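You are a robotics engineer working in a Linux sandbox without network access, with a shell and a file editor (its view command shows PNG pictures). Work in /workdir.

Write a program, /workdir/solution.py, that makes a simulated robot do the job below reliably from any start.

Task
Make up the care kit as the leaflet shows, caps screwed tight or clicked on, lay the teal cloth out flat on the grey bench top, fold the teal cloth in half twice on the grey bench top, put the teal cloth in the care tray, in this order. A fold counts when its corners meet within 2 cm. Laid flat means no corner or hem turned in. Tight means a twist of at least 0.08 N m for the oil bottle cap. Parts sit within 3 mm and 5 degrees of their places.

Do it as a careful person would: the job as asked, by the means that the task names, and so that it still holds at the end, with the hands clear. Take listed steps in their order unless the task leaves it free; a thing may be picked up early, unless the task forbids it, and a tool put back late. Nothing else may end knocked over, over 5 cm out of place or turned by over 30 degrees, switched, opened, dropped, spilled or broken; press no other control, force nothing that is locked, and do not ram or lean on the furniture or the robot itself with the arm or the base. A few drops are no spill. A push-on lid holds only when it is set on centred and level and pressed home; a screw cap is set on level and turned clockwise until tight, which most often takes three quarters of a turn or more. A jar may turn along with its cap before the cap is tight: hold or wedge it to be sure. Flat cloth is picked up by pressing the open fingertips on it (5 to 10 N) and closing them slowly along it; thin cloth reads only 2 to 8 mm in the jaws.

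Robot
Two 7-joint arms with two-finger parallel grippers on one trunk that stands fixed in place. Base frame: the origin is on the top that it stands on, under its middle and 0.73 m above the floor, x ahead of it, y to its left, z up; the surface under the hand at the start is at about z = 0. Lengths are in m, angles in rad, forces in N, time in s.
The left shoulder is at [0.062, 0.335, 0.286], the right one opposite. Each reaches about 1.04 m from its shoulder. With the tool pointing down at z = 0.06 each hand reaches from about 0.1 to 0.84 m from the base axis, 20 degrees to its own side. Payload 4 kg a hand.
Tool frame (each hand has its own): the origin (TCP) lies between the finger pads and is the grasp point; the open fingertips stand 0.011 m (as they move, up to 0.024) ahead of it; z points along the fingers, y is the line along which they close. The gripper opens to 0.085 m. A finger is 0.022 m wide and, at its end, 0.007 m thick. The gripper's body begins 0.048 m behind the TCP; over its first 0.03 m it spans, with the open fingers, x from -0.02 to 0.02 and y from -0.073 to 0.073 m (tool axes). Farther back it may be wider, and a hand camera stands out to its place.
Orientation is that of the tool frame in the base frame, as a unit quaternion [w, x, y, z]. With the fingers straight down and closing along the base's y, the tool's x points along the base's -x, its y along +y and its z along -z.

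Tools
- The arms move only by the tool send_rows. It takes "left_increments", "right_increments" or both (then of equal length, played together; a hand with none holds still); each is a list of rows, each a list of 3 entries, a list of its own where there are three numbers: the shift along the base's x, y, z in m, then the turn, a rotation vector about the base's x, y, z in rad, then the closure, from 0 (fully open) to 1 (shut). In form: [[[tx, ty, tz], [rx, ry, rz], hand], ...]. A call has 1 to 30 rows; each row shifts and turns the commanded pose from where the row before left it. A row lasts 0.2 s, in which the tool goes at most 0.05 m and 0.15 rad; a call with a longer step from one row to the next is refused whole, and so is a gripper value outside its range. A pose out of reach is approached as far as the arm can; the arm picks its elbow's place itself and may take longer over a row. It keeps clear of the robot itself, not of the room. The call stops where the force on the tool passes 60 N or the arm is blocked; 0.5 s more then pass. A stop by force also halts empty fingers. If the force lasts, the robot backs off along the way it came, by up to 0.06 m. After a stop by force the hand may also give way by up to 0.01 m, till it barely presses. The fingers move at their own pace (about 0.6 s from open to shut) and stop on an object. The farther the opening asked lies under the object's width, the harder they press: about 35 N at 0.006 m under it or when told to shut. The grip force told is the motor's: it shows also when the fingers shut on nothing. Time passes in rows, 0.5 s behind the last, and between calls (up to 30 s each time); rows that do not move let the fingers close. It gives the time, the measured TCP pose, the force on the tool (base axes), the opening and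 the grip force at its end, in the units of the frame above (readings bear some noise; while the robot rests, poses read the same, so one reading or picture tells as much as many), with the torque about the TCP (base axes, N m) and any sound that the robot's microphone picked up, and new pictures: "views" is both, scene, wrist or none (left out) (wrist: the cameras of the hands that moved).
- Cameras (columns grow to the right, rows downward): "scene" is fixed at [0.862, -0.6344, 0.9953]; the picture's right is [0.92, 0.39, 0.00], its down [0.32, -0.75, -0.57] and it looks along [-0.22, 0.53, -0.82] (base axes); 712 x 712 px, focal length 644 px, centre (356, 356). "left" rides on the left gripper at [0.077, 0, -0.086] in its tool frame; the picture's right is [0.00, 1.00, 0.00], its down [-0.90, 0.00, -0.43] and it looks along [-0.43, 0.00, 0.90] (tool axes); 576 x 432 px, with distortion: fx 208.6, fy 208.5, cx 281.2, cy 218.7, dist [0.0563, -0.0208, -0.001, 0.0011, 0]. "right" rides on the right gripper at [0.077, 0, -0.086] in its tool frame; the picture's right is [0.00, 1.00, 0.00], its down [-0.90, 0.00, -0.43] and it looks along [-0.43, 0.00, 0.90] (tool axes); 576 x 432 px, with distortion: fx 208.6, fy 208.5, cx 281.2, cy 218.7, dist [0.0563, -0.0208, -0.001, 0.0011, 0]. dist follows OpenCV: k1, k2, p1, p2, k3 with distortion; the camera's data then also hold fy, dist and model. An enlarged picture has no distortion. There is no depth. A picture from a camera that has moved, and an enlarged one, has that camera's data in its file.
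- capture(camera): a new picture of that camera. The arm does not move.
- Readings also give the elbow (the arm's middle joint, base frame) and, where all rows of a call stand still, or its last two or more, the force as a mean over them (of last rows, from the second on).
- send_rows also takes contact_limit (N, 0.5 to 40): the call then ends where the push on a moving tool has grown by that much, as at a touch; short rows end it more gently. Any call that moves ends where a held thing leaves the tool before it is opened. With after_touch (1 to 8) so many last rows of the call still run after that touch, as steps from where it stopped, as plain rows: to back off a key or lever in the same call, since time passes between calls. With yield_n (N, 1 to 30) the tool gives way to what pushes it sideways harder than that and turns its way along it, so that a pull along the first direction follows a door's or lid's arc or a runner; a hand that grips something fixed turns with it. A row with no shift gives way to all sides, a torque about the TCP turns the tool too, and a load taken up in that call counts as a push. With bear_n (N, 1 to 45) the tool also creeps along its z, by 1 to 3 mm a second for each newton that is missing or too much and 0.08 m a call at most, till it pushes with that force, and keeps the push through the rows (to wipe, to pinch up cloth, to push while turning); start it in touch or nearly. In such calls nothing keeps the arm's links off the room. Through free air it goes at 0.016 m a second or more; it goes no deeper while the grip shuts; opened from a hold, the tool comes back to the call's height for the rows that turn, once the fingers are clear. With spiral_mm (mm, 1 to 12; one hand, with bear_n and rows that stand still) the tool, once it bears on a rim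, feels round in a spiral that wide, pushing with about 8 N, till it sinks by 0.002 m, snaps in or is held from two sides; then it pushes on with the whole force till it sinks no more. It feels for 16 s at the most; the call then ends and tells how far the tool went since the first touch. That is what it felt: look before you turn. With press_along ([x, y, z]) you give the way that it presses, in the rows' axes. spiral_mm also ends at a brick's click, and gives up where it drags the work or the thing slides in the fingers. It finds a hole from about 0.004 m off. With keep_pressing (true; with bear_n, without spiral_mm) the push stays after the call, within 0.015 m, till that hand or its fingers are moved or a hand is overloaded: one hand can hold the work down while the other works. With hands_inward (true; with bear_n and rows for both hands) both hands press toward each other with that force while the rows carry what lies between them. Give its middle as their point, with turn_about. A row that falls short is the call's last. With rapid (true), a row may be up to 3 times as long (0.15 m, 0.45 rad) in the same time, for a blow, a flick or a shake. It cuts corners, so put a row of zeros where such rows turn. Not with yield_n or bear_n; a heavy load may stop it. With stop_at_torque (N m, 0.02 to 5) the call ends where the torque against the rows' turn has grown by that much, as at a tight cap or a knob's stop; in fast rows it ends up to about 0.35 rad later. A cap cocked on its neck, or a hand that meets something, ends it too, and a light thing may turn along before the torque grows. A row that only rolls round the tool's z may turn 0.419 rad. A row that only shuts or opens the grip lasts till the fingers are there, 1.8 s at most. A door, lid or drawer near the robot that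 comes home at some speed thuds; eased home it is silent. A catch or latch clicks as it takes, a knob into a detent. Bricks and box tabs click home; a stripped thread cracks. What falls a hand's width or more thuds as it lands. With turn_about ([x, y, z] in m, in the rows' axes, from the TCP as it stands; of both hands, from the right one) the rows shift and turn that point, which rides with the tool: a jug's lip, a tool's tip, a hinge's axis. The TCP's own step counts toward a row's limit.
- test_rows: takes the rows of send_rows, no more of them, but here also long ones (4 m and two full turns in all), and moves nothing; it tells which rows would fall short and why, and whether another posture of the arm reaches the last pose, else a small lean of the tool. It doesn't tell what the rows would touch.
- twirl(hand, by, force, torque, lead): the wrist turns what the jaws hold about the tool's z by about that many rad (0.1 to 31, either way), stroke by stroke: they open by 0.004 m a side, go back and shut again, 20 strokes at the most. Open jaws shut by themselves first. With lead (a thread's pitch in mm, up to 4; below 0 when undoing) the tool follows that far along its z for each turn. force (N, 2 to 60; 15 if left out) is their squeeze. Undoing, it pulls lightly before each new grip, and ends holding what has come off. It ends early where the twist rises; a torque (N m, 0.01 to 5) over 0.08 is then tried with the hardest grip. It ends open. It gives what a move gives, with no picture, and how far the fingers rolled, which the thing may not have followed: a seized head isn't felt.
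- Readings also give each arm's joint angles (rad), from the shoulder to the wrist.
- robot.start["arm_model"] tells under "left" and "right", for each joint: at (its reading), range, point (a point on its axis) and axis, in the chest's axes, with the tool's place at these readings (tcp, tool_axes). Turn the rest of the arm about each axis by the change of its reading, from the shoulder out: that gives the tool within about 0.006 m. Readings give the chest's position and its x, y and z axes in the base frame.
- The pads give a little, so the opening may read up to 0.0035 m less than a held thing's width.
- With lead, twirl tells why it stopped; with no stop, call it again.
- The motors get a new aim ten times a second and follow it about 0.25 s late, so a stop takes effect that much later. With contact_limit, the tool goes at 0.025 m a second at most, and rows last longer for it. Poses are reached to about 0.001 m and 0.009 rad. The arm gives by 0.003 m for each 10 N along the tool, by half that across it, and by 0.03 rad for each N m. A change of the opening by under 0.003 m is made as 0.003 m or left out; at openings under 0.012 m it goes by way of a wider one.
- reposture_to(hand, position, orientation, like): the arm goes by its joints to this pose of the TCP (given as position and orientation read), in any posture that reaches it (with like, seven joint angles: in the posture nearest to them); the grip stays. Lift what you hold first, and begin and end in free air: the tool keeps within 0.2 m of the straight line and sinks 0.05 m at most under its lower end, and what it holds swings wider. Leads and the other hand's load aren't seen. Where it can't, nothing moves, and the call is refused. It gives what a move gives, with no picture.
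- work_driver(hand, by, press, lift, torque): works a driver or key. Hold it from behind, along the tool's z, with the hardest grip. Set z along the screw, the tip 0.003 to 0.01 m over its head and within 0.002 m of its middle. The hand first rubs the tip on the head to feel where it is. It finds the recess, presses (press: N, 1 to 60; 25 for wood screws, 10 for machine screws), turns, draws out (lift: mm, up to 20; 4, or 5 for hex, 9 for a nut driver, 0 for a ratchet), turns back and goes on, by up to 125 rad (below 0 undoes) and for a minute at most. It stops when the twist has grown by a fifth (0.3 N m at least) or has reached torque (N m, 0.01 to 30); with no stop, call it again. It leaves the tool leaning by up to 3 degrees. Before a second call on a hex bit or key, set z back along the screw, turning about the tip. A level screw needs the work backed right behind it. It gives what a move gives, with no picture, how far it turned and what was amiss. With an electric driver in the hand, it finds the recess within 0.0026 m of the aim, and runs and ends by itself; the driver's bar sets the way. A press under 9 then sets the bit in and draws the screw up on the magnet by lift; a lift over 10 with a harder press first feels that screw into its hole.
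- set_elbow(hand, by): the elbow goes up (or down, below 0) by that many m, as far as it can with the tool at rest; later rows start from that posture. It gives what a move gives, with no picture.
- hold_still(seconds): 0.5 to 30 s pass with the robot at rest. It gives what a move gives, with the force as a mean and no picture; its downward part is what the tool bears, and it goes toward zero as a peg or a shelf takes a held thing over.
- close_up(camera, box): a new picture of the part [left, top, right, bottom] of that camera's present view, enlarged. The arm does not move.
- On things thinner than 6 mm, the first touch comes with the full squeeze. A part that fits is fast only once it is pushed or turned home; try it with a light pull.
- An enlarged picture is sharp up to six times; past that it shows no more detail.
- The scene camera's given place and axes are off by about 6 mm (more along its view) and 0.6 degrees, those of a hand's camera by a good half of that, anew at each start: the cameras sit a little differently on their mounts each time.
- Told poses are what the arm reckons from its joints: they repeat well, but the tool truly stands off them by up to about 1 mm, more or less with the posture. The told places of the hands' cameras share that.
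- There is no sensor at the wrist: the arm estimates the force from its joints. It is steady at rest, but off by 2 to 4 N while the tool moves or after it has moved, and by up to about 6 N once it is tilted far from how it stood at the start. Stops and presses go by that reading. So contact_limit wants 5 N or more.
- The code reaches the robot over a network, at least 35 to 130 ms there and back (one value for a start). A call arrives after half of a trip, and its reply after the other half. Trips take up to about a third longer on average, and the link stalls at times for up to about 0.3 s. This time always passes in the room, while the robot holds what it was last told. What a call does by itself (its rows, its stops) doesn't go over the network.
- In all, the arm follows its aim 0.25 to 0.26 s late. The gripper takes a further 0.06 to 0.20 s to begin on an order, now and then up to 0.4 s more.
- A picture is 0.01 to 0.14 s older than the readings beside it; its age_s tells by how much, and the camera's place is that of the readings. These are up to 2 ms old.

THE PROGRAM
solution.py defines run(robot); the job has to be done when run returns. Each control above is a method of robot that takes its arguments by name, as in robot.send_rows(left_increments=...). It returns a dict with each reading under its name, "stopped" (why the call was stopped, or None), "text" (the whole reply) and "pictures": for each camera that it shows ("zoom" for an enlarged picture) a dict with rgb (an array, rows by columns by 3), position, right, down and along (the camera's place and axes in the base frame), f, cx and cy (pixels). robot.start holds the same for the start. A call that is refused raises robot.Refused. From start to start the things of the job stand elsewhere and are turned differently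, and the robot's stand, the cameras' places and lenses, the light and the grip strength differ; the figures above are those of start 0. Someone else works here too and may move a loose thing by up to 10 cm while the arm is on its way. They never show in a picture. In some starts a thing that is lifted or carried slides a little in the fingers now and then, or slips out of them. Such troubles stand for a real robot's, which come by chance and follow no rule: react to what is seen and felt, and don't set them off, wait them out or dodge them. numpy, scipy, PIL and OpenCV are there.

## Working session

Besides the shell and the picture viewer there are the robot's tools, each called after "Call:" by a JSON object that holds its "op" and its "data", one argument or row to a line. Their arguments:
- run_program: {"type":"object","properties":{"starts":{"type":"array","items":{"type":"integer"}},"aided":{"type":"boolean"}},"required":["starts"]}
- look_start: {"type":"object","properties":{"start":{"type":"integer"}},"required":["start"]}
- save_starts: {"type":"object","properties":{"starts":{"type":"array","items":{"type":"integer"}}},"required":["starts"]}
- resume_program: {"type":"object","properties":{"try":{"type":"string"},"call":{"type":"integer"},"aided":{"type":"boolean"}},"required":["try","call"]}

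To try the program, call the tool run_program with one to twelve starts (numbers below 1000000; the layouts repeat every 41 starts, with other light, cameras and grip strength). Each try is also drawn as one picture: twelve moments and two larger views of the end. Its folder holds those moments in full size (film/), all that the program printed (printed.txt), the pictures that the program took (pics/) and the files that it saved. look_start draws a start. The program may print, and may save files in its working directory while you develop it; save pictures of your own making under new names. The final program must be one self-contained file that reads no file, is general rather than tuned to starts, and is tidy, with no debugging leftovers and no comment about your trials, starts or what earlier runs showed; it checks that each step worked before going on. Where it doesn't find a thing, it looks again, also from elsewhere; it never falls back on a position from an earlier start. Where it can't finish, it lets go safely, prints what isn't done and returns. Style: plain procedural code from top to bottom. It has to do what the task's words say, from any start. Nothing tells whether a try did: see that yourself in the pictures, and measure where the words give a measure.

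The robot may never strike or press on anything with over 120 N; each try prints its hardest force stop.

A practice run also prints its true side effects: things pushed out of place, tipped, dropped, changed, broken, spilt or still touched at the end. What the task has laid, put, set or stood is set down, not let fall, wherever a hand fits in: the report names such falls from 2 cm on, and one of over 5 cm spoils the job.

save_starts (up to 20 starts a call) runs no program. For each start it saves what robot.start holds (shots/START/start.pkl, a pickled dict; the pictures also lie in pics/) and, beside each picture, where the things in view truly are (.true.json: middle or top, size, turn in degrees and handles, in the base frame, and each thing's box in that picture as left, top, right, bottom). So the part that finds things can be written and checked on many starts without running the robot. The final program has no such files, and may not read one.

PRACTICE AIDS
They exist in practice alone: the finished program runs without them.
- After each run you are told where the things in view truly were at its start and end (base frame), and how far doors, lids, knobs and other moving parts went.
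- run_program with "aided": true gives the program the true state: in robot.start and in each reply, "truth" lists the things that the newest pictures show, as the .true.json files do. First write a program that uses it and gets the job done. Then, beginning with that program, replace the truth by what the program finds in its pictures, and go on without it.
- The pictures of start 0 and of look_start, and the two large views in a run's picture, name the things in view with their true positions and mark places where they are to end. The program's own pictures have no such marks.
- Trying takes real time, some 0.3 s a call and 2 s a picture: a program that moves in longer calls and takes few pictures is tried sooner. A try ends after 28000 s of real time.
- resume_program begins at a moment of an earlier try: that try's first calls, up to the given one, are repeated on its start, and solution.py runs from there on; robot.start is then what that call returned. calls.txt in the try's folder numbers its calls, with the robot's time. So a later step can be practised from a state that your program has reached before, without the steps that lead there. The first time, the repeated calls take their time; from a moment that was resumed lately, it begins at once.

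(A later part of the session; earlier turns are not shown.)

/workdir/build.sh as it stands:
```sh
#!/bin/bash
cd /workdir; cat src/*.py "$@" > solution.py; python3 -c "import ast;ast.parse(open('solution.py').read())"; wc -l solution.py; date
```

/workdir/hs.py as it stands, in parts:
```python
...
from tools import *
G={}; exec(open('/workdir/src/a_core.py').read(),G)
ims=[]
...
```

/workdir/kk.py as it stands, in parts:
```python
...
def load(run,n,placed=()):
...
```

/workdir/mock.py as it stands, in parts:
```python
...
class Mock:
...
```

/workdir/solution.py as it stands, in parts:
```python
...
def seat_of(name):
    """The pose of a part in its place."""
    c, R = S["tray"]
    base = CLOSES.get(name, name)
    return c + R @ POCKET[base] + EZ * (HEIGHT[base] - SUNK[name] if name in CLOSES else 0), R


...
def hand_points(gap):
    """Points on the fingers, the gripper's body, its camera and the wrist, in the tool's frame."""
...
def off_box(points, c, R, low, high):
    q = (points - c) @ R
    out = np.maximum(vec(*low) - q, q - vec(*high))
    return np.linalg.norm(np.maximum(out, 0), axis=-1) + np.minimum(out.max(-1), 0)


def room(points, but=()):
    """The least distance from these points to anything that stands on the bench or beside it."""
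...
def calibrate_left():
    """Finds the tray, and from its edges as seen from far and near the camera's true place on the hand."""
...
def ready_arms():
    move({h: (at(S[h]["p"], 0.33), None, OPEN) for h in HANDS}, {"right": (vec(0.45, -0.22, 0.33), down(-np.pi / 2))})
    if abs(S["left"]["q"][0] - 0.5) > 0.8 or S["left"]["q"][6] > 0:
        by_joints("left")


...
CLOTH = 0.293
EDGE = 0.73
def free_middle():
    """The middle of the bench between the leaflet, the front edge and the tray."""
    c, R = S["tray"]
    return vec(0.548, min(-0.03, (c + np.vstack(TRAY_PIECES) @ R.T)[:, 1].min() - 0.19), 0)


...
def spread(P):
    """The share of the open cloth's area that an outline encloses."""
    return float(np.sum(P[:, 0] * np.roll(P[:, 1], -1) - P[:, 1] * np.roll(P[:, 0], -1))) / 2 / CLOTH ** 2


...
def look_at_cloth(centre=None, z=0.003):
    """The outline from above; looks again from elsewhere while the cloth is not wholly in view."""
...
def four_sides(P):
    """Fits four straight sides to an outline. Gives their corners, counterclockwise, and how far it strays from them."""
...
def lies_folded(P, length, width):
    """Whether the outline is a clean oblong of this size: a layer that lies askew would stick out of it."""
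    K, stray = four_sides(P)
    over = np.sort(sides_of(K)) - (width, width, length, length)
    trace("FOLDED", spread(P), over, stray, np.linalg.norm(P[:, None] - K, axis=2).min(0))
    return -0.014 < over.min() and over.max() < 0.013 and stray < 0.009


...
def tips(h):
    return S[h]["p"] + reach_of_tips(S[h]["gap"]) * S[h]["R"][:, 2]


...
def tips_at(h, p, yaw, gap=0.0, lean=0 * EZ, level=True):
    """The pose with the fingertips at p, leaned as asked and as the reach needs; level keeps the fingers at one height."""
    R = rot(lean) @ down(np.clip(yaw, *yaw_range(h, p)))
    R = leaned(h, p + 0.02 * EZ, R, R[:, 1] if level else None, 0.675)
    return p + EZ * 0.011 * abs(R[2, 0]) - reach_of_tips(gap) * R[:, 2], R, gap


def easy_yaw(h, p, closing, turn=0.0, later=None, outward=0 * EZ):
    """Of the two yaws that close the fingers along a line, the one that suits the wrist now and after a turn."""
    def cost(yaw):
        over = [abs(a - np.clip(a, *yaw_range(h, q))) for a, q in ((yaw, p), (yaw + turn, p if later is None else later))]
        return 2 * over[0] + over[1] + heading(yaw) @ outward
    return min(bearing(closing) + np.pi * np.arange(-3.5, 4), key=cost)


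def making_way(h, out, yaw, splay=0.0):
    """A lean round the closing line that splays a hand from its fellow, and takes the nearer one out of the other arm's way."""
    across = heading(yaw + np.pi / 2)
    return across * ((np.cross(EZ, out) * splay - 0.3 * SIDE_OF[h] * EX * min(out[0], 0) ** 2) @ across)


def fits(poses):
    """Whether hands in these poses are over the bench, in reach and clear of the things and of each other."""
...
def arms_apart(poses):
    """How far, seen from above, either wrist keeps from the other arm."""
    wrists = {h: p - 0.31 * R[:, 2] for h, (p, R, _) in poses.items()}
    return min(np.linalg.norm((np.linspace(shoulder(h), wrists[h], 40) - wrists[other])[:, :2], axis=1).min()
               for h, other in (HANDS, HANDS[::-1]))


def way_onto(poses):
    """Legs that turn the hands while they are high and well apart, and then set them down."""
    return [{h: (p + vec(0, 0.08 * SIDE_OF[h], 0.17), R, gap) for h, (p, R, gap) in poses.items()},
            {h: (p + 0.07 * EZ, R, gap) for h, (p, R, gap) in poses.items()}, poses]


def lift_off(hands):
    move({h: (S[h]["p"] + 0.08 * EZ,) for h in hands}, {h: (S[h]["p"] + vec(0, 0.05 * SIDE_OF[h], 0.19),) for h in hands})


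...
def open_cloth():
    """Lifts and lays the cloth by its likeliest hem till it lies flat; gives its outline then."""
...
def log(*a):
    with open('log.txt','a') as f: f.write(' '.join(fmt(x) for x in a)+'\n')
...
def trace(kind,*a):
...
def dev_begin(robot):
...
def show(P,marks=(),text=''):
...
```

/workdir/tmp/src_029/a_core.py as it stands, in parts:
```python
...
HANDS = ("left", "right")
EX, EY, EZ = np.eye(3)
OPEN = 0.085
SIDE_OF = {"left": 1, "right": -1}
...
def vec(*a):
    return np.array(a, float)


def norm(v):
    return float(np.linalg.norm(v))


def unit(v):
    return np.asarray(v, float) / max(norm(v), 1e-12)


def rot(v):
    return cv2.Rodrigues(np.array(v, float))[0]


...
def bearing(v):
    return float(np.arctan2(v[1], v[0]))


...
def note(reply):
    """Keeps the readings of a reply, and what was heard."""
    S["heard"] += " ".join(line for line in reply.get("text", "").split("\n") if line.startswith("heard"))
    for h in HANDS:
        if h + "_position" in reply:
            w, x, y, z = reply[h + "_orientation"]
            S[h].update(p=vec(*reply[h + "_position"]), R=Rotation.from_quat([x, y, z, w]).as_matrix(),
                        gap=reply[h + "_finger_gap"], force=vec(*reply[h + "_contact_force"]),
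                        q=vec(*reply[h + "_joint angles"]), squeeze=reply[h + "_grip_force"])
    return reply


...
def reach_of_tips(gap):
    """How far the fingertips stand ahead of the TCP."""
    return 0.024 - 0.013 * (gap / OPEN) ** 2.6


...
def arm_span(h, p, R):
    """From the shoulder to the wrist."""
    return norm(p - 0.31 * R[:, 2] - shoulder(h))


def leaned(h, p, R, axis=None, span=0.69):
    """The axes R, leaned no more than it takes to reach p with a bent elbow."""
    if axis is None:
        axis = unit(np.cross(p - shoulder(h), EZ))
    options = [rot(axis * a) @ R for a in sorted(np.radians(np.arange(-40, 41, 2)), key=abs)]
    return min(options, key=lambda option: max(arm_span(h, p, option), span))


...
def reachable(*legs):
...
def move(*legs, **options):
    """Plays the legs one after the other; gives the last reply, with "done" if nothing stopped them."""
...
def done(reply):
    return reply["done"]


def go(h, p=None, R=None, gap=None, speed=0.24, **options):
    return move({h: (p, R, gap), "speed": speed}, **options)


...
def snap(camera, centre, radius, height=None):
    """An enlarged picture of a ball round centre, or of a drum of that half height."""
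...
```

```bash
cd /workdir
python3 - <<'E'
import pickle,glob,numpy as np
for d in sorted(glob.glob('runs/031_start*'))+sorted(glob.glob('runs/029_start*')):
    last=None; out=[]
    for f in sorted(glob.glob(d+'/v*.pkl')):
        t=pickle.load(open(f,'rb'))['truth']
        k=[n for n in t if 'leaflet' in n]
        if not k: continue
        c=np.array(t[k[0]].get('centre',t[k[0]].get('top')))
        if last is not None and np.linalg.norm(c-last)>0.0015: out.append((f[-7:-4],np.round(1000*(c-last)).astype(int).tolist()))
        last=c
    print(d,last,out)
E
sed -n 1,60p src/b_things.py
```

```text
runs/031_start0 [0.26  0.109 0.133] [('031', [0, -3, 0])]
runs/031_start1 [0.271 0.137 0.133] [('028', [2, 0, 0]), ('047', [7, -12, 0]), ('066', [2, -13, 0])]
runs/031_start10 [0.26  0.162 0.133] []
runs/031_start12 [0.26  0.112 0.133] []
runs/031_start13 [0.264 0.113 0.133] [('029', [4, 1, 0])]
runs/031_start15 [0.26  0.108 0.133] [('025', [0, -4, 0])]
runs/031_start2 [0.26  0.112 0.133] []
runs/031_start3 [0.26  0.112 0.133] []
runs/031_start4 [0.26  0.112 0.133] []
runs/031_start6 [0.26  0.107 0.133] [('041', [0, -4, 0])]
runs/031_start7 [0.26  0.112 0.133] []
runs/031_start9 [0.26  0.112 0.133] []
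runs/029_start0 [0.26  0.111 0.133] []
runs/029_start1 [0.261 0.16  0.133] [('047', [1, -2, 0])]
runs/029_start10 [0.26  0.162 0.133] []
runs/029_start12 [0.263 0.109 0.133] [('022', [2, -1, 0])]
runs/029_start13 [0.256 0.112 0.133] [('017', [-4, 0, 0])]
runs/029_start15 [0.26  0.112 0.133] []
runs/029_start2 [0.26  0.112 0.133] []
runs/029_start4 [0.26  0.112 0.133] []
runs/029_start6 [0.261 0.1   0.133] [('019', [0, -3, 0]), ('030', [2, -2, 0]), ('048', [-1, -3, 0]), ('050', [0, -4, 0])]
runs/029_start7 [0.26  0.112 0.133] []
runs/029_start8 [0.26  0.112 0.133] []
runs/029_start9 [0.26  0.111 0.133] []


# ---------------------------------------------------------------- the things and where they are

OIL, SOAP, TIN, OIL_CAP, SOAP_CAP, LID = NAMES = (
    "oil bottle", "soap bottle", "tin", "oil bottle cap", "soap bottle cap", "tin lid")
PIECES = {
    OIL: [rings((0, 0.1), (1.2, 2.8), (4, 4), (81, 4), (83.7, 2.8), (84.9, 0.1), square=16.9),
          rings((84.9, 17.7), (93.2, 10.7)), rings((93.2, 10.7), (105.2, 10.7))],
    SOAP: [rings((0, 17), (1, 18), (72.4, 18), (79.3, 16.1)), rings((79.3, 8), (88.4, 8), (92.4, 4.1))],
    TIN: [rings((0, 26.4), (0.7, 27.1), (26.3, 27.1), (27, 26.4)), rings((40.2, 24))],
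    OIL_CAP: [rings((0, 14.35), (16.1, 14.35), (16.7, 13.8))],
    SOAP_CAP: [rings((0, 13), (18.1, 13), (18.8, 12.3))],
    LID: [rings((0, 27.2), (12.8, 27.2), (13.4, 26.7))]}
HEIGHT = {name: pieces[-1][:, 2].max() for name, pieces in PIECES.items()}
RADIUS = {name: pieces[0][:, 0].max() for name, pieces in PIECES.items()}
POCKET = {OIL: vec(-0.06416, 0.09705, 0.006), SOAP: vec(-0.00506, 0.09705, 0.006), TIN: vec(0.05798, 0.09705, 0.006)}
CLOSES = {OIL_CAP: OIL, SOAP_CAP: SOAP, LID: TIN}
LABEL = {OIL: (0.04, 0.55, -1, 0.25), SOAP: (0.063, 1.3, -1, -0.22), TIN: (0.018, 1.17, 1, 0.6)}
SUNK = {OIL_CAP: 0.013, SOAP_CAP: 0.013, LID: 0.0105}
RIM = 0.0244
GOODS = vec(0.55, 0.42, 0)


def tray_lines():
    """Points on the tray's upper edges: place, direction, the way that the face under it looks, that face's height."""
    lines = []
    straight = [((-97, -135), (97, -135), 30, 30), ((91, -129.4), (-91, -129.4), 30, 24),
                ((97, 135), (-97, 135), 24.4, 24), ((-91, 59.2), (91, 59.2), 24.4, 18),
                ((98.9, -133), (98.9, 56), 30, 30), ((93.3, 56), (93.3, -127), 30, 24),
                ((-98.9, 56), (-98.9, -133), 30, 30), ((-93.3, -127), (-93.3, 56), 30, 24),
                ((98.9, 63), (98.9, 133), 24.4, 24), ((-98.9, 133), (-98.9, 63), 24.4, 24)]
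    for name, radius, count in ((OIL, 30.68, 4), (SOAP, 18.7, 40), (TIN, 27.7, 60)):
        corners = [1000 * POCKET[name] + radius * heading(-(k + 0.5) * 2 * np.pi / count) for k in range(count + 1)]
        straight += [(a, b, 24.4, 18) for a, b in zip(corners, corners[1:])]
    for a, b, z, depth in straight:
        a, b = at(a, z) / 1000, at(b, z) / 1000
        n = round(norm(b - a) / 0.003)
        lines += [np.r_[a + (b - a) * (k + 0.5) / n, unit(b - a), np.cross(unit(b - a), EZ), depth / 1000] for k in range(n)]
    return np.array(lines)


def block(xs, ys, zs):
    return np.array([(x, y, z) for x in xs for y in ys for z in zs]) / 1000


TRAY_LINES = tray_lines()
TRAY_PIECES = [block((-99, 99), (-135, 59), (0, 30)), block((-99, 99), (59, 135), (0, 24.4))]


def unhidden(points, v, things):
    """Which points lie clear of these things' outlines in the picture."""
    keep, uv = np.ones(len(points), bool), project(v, points)
    for name, (c, R) in things.items():
        if (c - v["p"]) @ v["R"][:, 2] > 0.02:
            keep &= ~covered(uv, hull_in(v, c + np.vstack(PIECES[name]) @ R.T), 3)
    return keep


def tray_edges(c, R, v):
```

```bash
cd /workdir && cp -r src tmp/src_031 && cat > src/d_fold.py <<'E'


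# ---------------------------------------------------------------- folding and stowing the cloth

T = dict(over=0.035, x=0.024, inset=0.02, slant=0.85, mid=1.1, end=1.0, roll0=0.05, r=1.0, deep=0.044, land=0.013, span=0.665)
SIDES = np.array([[1], [-1]])


def corners_from(P, ahead, length=None):
    """The outline's near left, near right, far left and far right corner, the far ones as they would lie at full length."""
    K = four_sides(P)[0]
    K = np.roll(K, 2 - np.argmax((K + np.roll(K, 1, 0)) @ ahead), 0)
    near, far = K[[3, 0]], K[[2, 1]]
    return near, np.array([a + length * unit(b - a) for a, b in zip(near, far)]) if length else far


def slide(far, goal, marks, gap):
    """Presses on the cloth and draws it till the side with these corners runs along y, with its middle at goal.

    marks: for each hand, how far behind that side and how far to the left it presses.
    """
    ahead = unit(np.cross(far[0] - far[1], EZ))
    turn, depth = -bearing(ahead), np.mean([back for back, _ in marks.values()])
    first, last = far.mean(0) - depth * ahead, goal - depth * EX
    arms = {h: rot(-EZ * turn) @ vec(depth - back, left, 0) for h, (back, left) in marks.items()}
    yaws = {h: easy_yaw(h, first + arm, np.cross(EZ, ahead), turn, last + rot(EZ * turn) @ arm, 0.1 * EX + 2 * arm)
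            for h, arm in arms.items()}

    def poses(t):
        outs = {h: rot(EZ * t * turn) @ arm for h, arm in arms.items()}
        return {h: tips_at(h, first + t * (last - first) + out + 0.003 * EZ, yaws[h] + t * turn, gap,
                           making_way(h, unit(out), yaws[h] + t * turn, 0.17 * (h == "right"))) for h, out in outs.items()}
    trace("SLIDE", np.degrees(turn), first, last, [(fits(poses(t)), len(marks) > 1 and arms_apart(poses(t))) for t in (0, 0.5, 1)], np.degrees(list(yaws.values())))
    if not fits(poses(0)) or "left" not in marks and not done(go("left", vec(0.45, 0.4, 0.33))):
        return False
    if done(move(*way_onto(poses(0)))):
        move({"rows": 3}, *[{**poses(t), "speed": 0.075} for t in (0.25, 0.5, 0.75, 1)], {"rows": 1}, bear_n=5)
    lift_off(marks)
    return True


def over_the_edge(P, ahead, layers):
    """Slides the cloth till the side that faces ahead just overhangs the bench's front edge.

    Gives its near corners then and its far ones, which droop and so seem nearer than they are; None if it won't go there.
    """
    near, far = corners_from(P, ahead)
    length, y = np.linalg.norm(far - near, axis=1).mean(), free_middle()[1] - {1: 0.06, 2: 0.0, 4: 0.0}[layers]
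    for _ in range(5):
        near, far = corners_from(P, ahead, length)
        goal = vec(EDGE + T["over"], y, 0)
        if ahead[0] > 0.9 and abs(far[:, 0] - goal[0]).max() < 0.006 and abs(far[:, 1].mean() - y) < 0.03:
            trace("EDGE", near, far, corners_from(P, ahead)[1])
            return near, 0.58 * far + 0.42 * corners_from(P, ahead)[1]
        if layers == 1:
            slid = slide(far, goal + 0.002 * EX, dict(left=(0.065, 0.122), right=(0.065, -0.122)), 0.0)
        elif layers == 2 and abs(bearing((far - near).sum(0))) > 0.25:
            slid = slide(far, vec(EDGE - 0.038, y, 0), dict(left=(0.055, 0), right=(0.238, 0)), OPEN)
        else:
            slid = slide(far, goal + 0.002 * EX, dict(right=(0.07, 0)), OPEN)
        if not slid:
            break
        P, ahead = look_at_cloth(), EX
        show(P, [], "slid%d" % layers)
    return None


def from_the_side(h, p, slant, roll, gap=0.0, way=EX):
    """The pose of a hand that comes in from its side at a slant, rolled about its axis, with its lower fingertip at p."""
    out = SIDE_OF[h] * np.cross(EZ, way)
    z, up = -out * np.sin(slant) - EZ * np.cos(slant), EZ * np.sin(slant) - out * np.cos(slant)
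    x = way * np.cos(roll) + up * np.sin(roll)
    R = np.column_stack([x, np.cross(z, x), z])
    R = leaned(h, p - 0.015 * z, R, EY if p[0] > EDGE - 0.04 else None, T["span"] if h == "left" else 0.685)
    return p + np.sign(R[2, 1]) * R[:, 1] * gap / 2 - reach_of_tips(gap) * R[:, 2], R, gap


def both(points, slant, rolls, gap=0.0, speed=0.12, way=EX):
    """A leg that brings the lower fingertips of the left and the right hand to these points."""
    each = zip(HANDS, points, slant * np.ones(2), rolls * np.ones(2))
    return {"speed": speed, **{h: from_the_side(h, p, s, roll, gap, way) for h, p, s, roll in each}}


def drawn_back(leg, by, speed=0.12):
    return {"speed": speed, **{h: (leg[h][0] - by * leg[h][1][:, 2], *leg[h][1:]) for h in HANDS}}


def take_corners(far, rolls):
    """Takes the overhanging corners by their faces: a finger slips in under each and lifts it as the hand shuts.

    Gives the places of these fingertips, or None with both hands empty and clear.
    """
    points = np.array([vec(EDGE + T["x"], y, 0.003) for y in far[:, 1] - T["inset"] * SIDES[:, 0]])
    gap = min(OPEN, (points[0, 1] - points[1, 1] - 0.014) / 2 / np.cos(T["slant"]))
    how = T["slant"], rolls + T["roll0"]
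    under = both(points - T["deep"] * EZ, *how, gap)
    above = both(points + vec(-0.06, 0, 0.17) + 0.09 * EY * SIDES, *how, gap, 0.24)
    trace("CLAMP", points, gap, [arm_span(h, *under[h][:2]) for h in HANDS], [off_box(under[h][0] + hand_points(gap) @ under[h][1].T, 0 * EZ, np.eye(3), (0, -1, -1), (EDGE, 1, 0)).min() for h in HANDS])
    arrived = done(move(above, drawn_back(under, 0.11, 0.2)))
    if arrived:
        elbow = S["left"]["elbow"]
        note(S["robot"].set_elbow(hand="left", by=0.1))
        trace("ELBOW", elbow, S["left"]["elbow"], S["left"]["p"] - S["left"]["aim"])
        arrived = done(move(drawn_back(under, 0.05))) and done(move(under, contact_limit=14))
    if arrived:
        trace("stage", "under", points.mean(0), np.ptp(points[:, 1]) / 2 + 0.06)
        trace("ELBOW", S["left"]["elbow"], S["left"]["force"], S["right"]["force"])
        shutting = [both(points, *how, g) for g in (*np.linspace(gap, 0.015, 6)[1:], 0)]
        if done(move(both(points, *how, gap, 0.05), *shutting, {"rows": 3})):
            trace("GAPS", [S[h]["gap"] for h in HANDS], [S[h]["force"] for h in HANDS])
            trace("stage", "clamped", points.mean(0), np.ptp(points[:, 1]) / 2 + 0.06)
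            for h in HANDS: snap(h, tips(h), 0.07)
            if all(map(holds, HANDS)):
                return points
        move(both(points, *how, 0.025), {"rows": 2}, both(points - 0.02 * EZ, *how, 0.04, 0.05))
    move({h: (S[h]["p"] + 0.004 * EX - 0.11 * S[h]["R"][:, 2],) for h in HANDS}, above)
    return None


def carry(legs):
    """Plays legs with the cloth in both hands, and tells whether they still have it."""
    return done(move(*legs)) and all(map(holds, HANDS))


def fold(P, ahead, layers):
    """Folds the side that faces ahead over onto the opposite one, and gives the outline then."""
    rolls = vec(0, np.pi)
    for _ in range(4):
        corners = over_the_edge(P, ahead, layers)
        if corners is None:
            break
        near, far = corners
        first = take_corners(far, rolls)
        if first is not None:
            last = near + (far - first) * (1, -1, 0) + T["land"] * EZ
            arc = ((0.09, 0.04, 0.6), (0.25, 0.093, 1.1), (0.43, 0.124, 1.45), (0.61, 0.124, 1.75), (0.79, 0.097, 2.1),
                   (0.92, 0.055, 2.45), (0.985, 0.018, 2.85), (1, 0, 3.08))
            legs = [both(first + t * (last - first) + height * (T["r"] * EZ - 0.03 * EY * SIDES),
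                         np.interp(t, (0, 0.25, 0.9, 1), (T["slant"], T["mid"], T["mid"], T["end"])), rolls + roll) for t, height, roll in arc]
            trace("FOLD", first, last, min(room(np.vstack([leg[h][0] + hand_points(0) @ leg[h][1].T for h in HANDS]), ["bench"]) for leg in legs))
            if carry(legs[:5]):
                trace("stage", "hang", (first + last).mean(0) / 2 + 0.05 * EZ, 0.2)
                if carry(legs[5:]):
                    trace("stage", "laid", last.mean(0) + 0.05 * EX, 0.2)
                    for h in HANDS: snap(h, tips(h), 0.07)
            move(*[both(last + offset, T["end"], rolls + 3.08, 0.02, speed) for offset, speed in (
                (0, 0.12), (0, 0.12), (0, 0.12), (0.035 * EY * SIDES + 0.002 * EZ, 0.06), (0.04 * EY * SIDES + 0.08 * EZ, 0.2))])
            S["trailing"] = -EX
            return look_at_cloth()
        P, ahead = look_at_cloth(), EX
        show(P, [], "missed")
    return P


def ways_in(reach, half):
    """Legs that lay the folded cloth, which hangs so far from the hands, into the tray's compartment; the easiest first."""
    (c, R), ways = S["tray"], []
    path = ((reach - 0.05, reach + 0.05, 1.45, 0.0), (reach + 0.006, reach + 0.035, 1.45, 0.0), (reach - 0.015, reach - 0.02, 1.2, 0.0),
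            (0.045, 0.04, 0.7, 0.0), (0.012, 0.012, 0.3, 0.0), (0, 0, 0.1, 0.0), (0, 0, 0.1, 0.016))
    for way, *slants in itertools.product((R[:, 0], R[:, 1], -R[:, 0], -R[:, 1]), *[(0.75, 0.6, 0.45, 0.3)] * 2):
        if way[0] > 0.3:
            ends = c + R @ vec(0, -0.039, 0.018) + (reach - CLOTH / 4) * way + half * SIDES * np.cross(EZ, way)
            legs = [both(ends - back * way + z * EZ, np.maximum(slants, 0.55 * roll), roll, gap, 0.14, way) for back, z, roll, gap in path]
            hands = [np.array([leg[h][0] + hand_points(leg[h][2]) @ leg[h][1].T for leg in legs[1:]]) for h in HANDS]
            apart = np.linalg.norm(hands[0][2:, :, None] - hands[1][2:, None], axis=3).min()
            spans = [arm_span(h, *legs[-1][h][:2]) for h in HANDS]
            skew = sum(abs(legs[-1][h][1][:, 2] @ way) for h in HANDS)
            cost = skew - sum(slants) + 500 * max(0, 0.003 - room(np.vstack(hands).reshape(-1, 3))) + 200 * max(0, 0.012 - apart)
            ways.append((cost + 50 * max(0, max(spans) - 0.69), legs, slants, bearing(way), room(np.vstack(hands).reshape(-1, 3)), apart, skew))
    ways = sorted(ways, key=lambda way: way[0])
    trace("WAYSIN", [w[:1] + w[2:] for w in ways[:2]])
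    return [way[1] for way in ways]


def stow(P):
    """Lifts the folded cloth by two corners, one of them with all its loose ends, and lays it into the tray."""
    for ahead in (EY, EX, EX, EX):
        corners = over_the_edge(P, ahead, 4)
        if corners is None:
            return False
        near, far = corners
        first = take_corners(far, 0)
        if first is not None:
            break
        P = look_at_cloth()
        show(P, [], "missed")
    else:
        return False
    lift = [both(first - back * EX + z * EZ, T["slant"], roll) for back, z, roll in ((0.02, 0.035, 0.7), (0.08, 0.11, 1.3), (0.11, 0.18, 1.45))]
    options = ways_in((first - near)[:, 0].mean(), norm(first[0] - first[1]) / 2 - 0.002)
    legs = next((legs for legs in options[:6] if reachable(*lift[1:], *legs[1:6:2])), options[0])
    if not carry(lift):
        move(*lift[::-1], both(first - 0.05 * EX + 0.01 * EZ, T["slant"], 0.1), {h: (None, None, 0.03) for h in HANDS})
        lift_off(HANDS)
        return False
    laid = carry(legs[:2] + [{"rows": 3}])
    trace("stage", "hang", S["tray"][0] + 0.07 * EZ, 0.18)
    laid = carry(legs[2:6]) and laid
    trace("stage", "laid", S["tray"][0], 0.16)
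    for h in HANDS: snap(h, tips(h), 0.07)
    move(legs[6], {"rows": 2}, drawn_back(legs[6], 0.04, 0.06), drawn_back(legs[6], 0.12, 0.2))
    return laid
E
python3 - <<'E'
import re
p='/workdir/src/a_core.py'; s=open(p).read()
s=s.replace('''squeeze=reply[h + "_grip_force"])''','''squeeze=reply[h + "_grip_force"], elbow=vec(*reply[h + "_elbow"]))''')
open(p,'w').write(s)
E
cat > exp/f4.py <<'E'
def seen(P,text,r=0.2):
    show(P,[],text); snap('left',P.mean(0),r,0.0); return P
def chain(P):
    P=seen(fold(P,EX,1),'fold1'); lies_folded(P,CLOTH,CLOTH/2)
    if not 0.44<spread(P)<0.6: return
    P=seen(fold(P,EY,2),'fold2',0.12); lies_folded(P,CLOTH/2,CLOTH/2)
    if not 0.2<spread(P)<0.32: return
    if stow(P):
        P=seen(look_at_cloth(S['tray'][0]-0.035*S['tray'][1][:,1],0.01),'end',0.12); lies_folded(P,CLOTH/2,CLOTH/2)
E
cat > exp/f5.py <<'E'
def run(robot):
    dev_begin(robot); S['wall']=1500; S['trailing']=EY
    sid=S['sid']
    if sid in (0,7,13,8): T.update(slant=1.0,deep=0.04,x=0.025,over=0.036)
    if sid in (3,9,19,11): T.update(over=0.031,deep=0.038,r=0.92)
    log('T',T)
    try:
        ready_arms(); calibrate_left()
        S['things']={n:seat_of(n) for n in NAMES}
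        while True:
            P=open_cloth(); show(P,[],'flat')
            chain(P)
    except Enough: pass
    except Failed as e:
        log('FAILED',e); print('FAILED',e)
E
cat > mockf.py <<'E'
import sys,os,glob,numpy as np,time
from mock import *
Mock.set_elbow=lambda s,**o: dict(s.r)
src=open('/workdir/solution.py').read()
os.makedirs('tmp/mock',exist_ok=True); os.system('rm -f tmp/mock/*'); os.chdir('tmp/mock')
G={}; exec(compile(src,'solution.py','exec'),G)
S=G['S']; vec=G['vec']
pics=[f for f in sorted(glob.glob('/workdir/runs/026_start7/v*.pkl')) if pickle.load(open(f,'rb'))['camera']!='scene'][7:]
robot=Mock(9,pics); G['dev_begin'](robot)
S['tray']=(vec(float(sys.argv[2]),float(sys.argv[3]),0),G['rot'](vec(0,0,float(sys.argv[1]))))
S['things']={n:G['seat_of'](n) for n in G['NAMES']}
S['left']['white']=np.array([120,120,120.]); S['trailing']=G['EY']
v=G['snap']('left',vec(.5,0,0),.3,0.0); G['set_white']([v]); robot.k=0
S['sid']=7
for a in sys.argv[4:]: k,x=a.split('='); G['T'][k]=float(x)
t=time.time()
def rect(c,a,b,yaw):
    K=[c+G['rot'](vec(0,0,yaw))@vec(x*a/2,y*b/2,0) for x,y in((1,1),(-1,1),(-1,-1),(1,-1))]
    return np.vstack([np.linspace(p,q,int(np.linalg.norm(q-p)*1000),endpoint=False) for p,q in zip(K,K[1:]+K[:1])])
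m=G['free_middle'](); EX,EY,EZ=np.eye(3); y=m[1]; o=G['T']['over']-.035
G['TRUTH'].setdefault('teal cloth',dict(own_corners=[[.77,0,-.01]]*4,lies_open=1,top_z=0))
seq=[rect(vec(.619+o,y-.06,0),.293,.293,.01),rect(vec(.548,y-.06,0),.148,.293,.02),rect(vec(.546,y,0),.293,.148,.02),rect(vec(.619+o,y,0),.293,.148,.02),rect(vec(.548,y,0),.148,.148,.02),rect(vec(.691+o,y,0),.148,.148,.02),rect(vec(.58,.29,0),.148,.148,.02)]
look=G['look_at_cloth']
def fake(*a):
    look(); return seq.pop(0)
G['look_at_cloth']=fake
G['chain'](rect(m,.293,.293,0.05)); print(time.time()-t)
os.system('grep -E "^(SLIDE|CLAMP|FOLD |STOW|WAYSIN)" log.txt | cut -c1-300')
E
./build.sh exp/f4.py exp/f5.py && python3 mockf.py 1.6 .54 .29; python3 mockf.py 1.6 .565 .34 slant=1.0 deep=0.04 x=0.025 | grep -E "CLAMP|WAYS"; for a in "0.05 .52 .26" "0.55 .54 .3" "-1.5 .54 .3" "1.1 .55 .33" "1.94 .56 .3"; do python3 mockf.py $a | grep -E "WAYS"; done
```

```text
1978 solution.py
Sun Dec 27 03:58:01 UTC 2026
SLIDE -2.8648 [0.6294, -0.0259, 0.0] [0.702, -0.09, 0.0] ((True 0.244) (True 0.244) (True 0.2484)) [-177.1352, 182.8648]
CLAMP [[0.754, 0.038, 0.003], [0.754, -0.215, 0.003]] 0.085 (0.6522 0.6627) (-0.0035 -0.0025)
FOLD [[0.754, 0.038, 0.003], [0.754, -0.215, 0.003]] [[0.4811, 0.035, 0.013], [0.4869, -0.218, 0.013]] -0.0067
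SLIDE -91.1459 [0.548, -0.09, 0.0] [0.5455, -0.03, 0.0] ((True 0.2373) (True 0.2622) (True 0.1214)) [-88.8541, 271.1459]
SLIDE -1.1459 [0.6225, -0.0285, 0.0] [0.697, -0.03, 0.0] ((True False) (True False) (True False)) [181.1459]
CLAMP [[0.754, 0.0269, 0.003], [0.754, -0.0811, 0.003]] 0.0712 (0.6535 0.6732) (-0.004 -0.0001)
FOLD [[0.754, 0.0269, 0.003], [0.754, -0.0811, 0.003]] [[0.481, 0.0211, 0.013], [0.487, -0.0869, 0.013]] -0.0085
SLIDE -91.1459 [0.5479, -0.026, 0.0] [0.697, -0.03, 0.0] ((True False) (True False) (True False)) [271.1459]
CLAMP [[0.754, 0.0255, 0.003], [0.754, -0.0825, 0.003]] 0.0712 (0.6537 0.6731) (-0.004 -0.0001)
WAYSIN ((-0.9377 (0.6 0.45) 0.0292 0.0032 0.0473 0.1123) (-0.7877 (0.45 0.45) 0.0292 0.0032 0.0331 0.1123))
2.724114418029785
CLAMP [[0.755, 0.038, 0.003], [0.755, -0.215, 0.003]] 0.085 (0.6422 0.6541) (-0.0054 -0.0094)
CLAMP [[0.755, 0.0269, 0.003], [0.755, -0.0811, 0.003]] 0.085 (0.643 0.667) (-0.0054 -0.0012)
CLAMP [[0.755, 0.0255, 0.003], [0.755, -0.0825, 0.003]] 0.085 (0.6432 0.667) (-0.0054 -0.0012)
WAYSIN ((0.7162 (0.6 0.3) 0.0292 0.0003 0.0539 0.2882) (0.8662 (0.45 0.3) 0.0292 0.0003 0.0393 0.2882))
WAYSIN ((-0.9 (0.3 0.6) 0.05 0.0034 0.0227 0.0) (-0.1849 (0.45 0.6) 0.05 0.0013 0.0337 0.0))
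WAYSIN ((-1.1307 (0.75 0.6) -1.0208 0.0034 0.0364 0.2193) (-1.0434 (0.6 0.6) -1.0208 0.0034 0.0334 0.1566))
WAYSIN ((-0.4365 (0.6 0.6) 0.0708 0.0015 0.0488 0.0) (-0.2865 (0.6 0.45) 0.0708 0.0015 0.0337 0.0))
WAYSIN ((-1.0695 (0.6 0.6) -0.4708 0.0034 0.0434 0.1305) (-0.9938 (0.45 0.6) -0.4708 0.0034 0.0313 0.0562))
WAYSIN ((0.1436 (0.6 0.3) 0.3692 0.0019 0.0478 0.4703) (0.2936 (0.45 0.3) 0.3692 0.0019 0.0329 0.4703))
```

```bash
cd /workdir && sed -i 's/^T = dict(.*/T = dict(over=0.034, x=0.027, inset=0.02, slant=0.85, mid=1.1, end=1.0, roll0=0.05, r=1.0, deep=0.041, land=0.013, span=0.677)/' src/d_fold.py && sed -i 's/slant=1.0,deep=0.04,x=0.025,over=0.036/slant=1.0,deep=0.038,x=0.027,over=0.036/; s/over=0.031,deep=0.038,r=0.92/over=0.031,deep=0.037,r=0.92/' exp/f5.py && ./build.sh exp/f4.py exp/f5.py && python3 mockf.py 1.6 .54 .29 | grep CLAMP
```

```text
1978 solution.py
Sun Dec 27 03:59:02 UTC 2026
CLAMP [[0.757, 0.038, 0.003], [0.757, -0.215, 0.003]] 0.085 (0.6627 0.6653) (0.0005 0.0005)
CLAMP [[0.757, 0.0269, 0.003], [0.757, -0.0811, 0.003]] 0.0712 (0.664 0.6757) (0.0003 0.003)
CLAMP [[0.757, 0.0255, 0.003], [0.757, -0.0825, 0.003]] 0.0712 (0.6642 0.6757) (0.0003 0.003)
```

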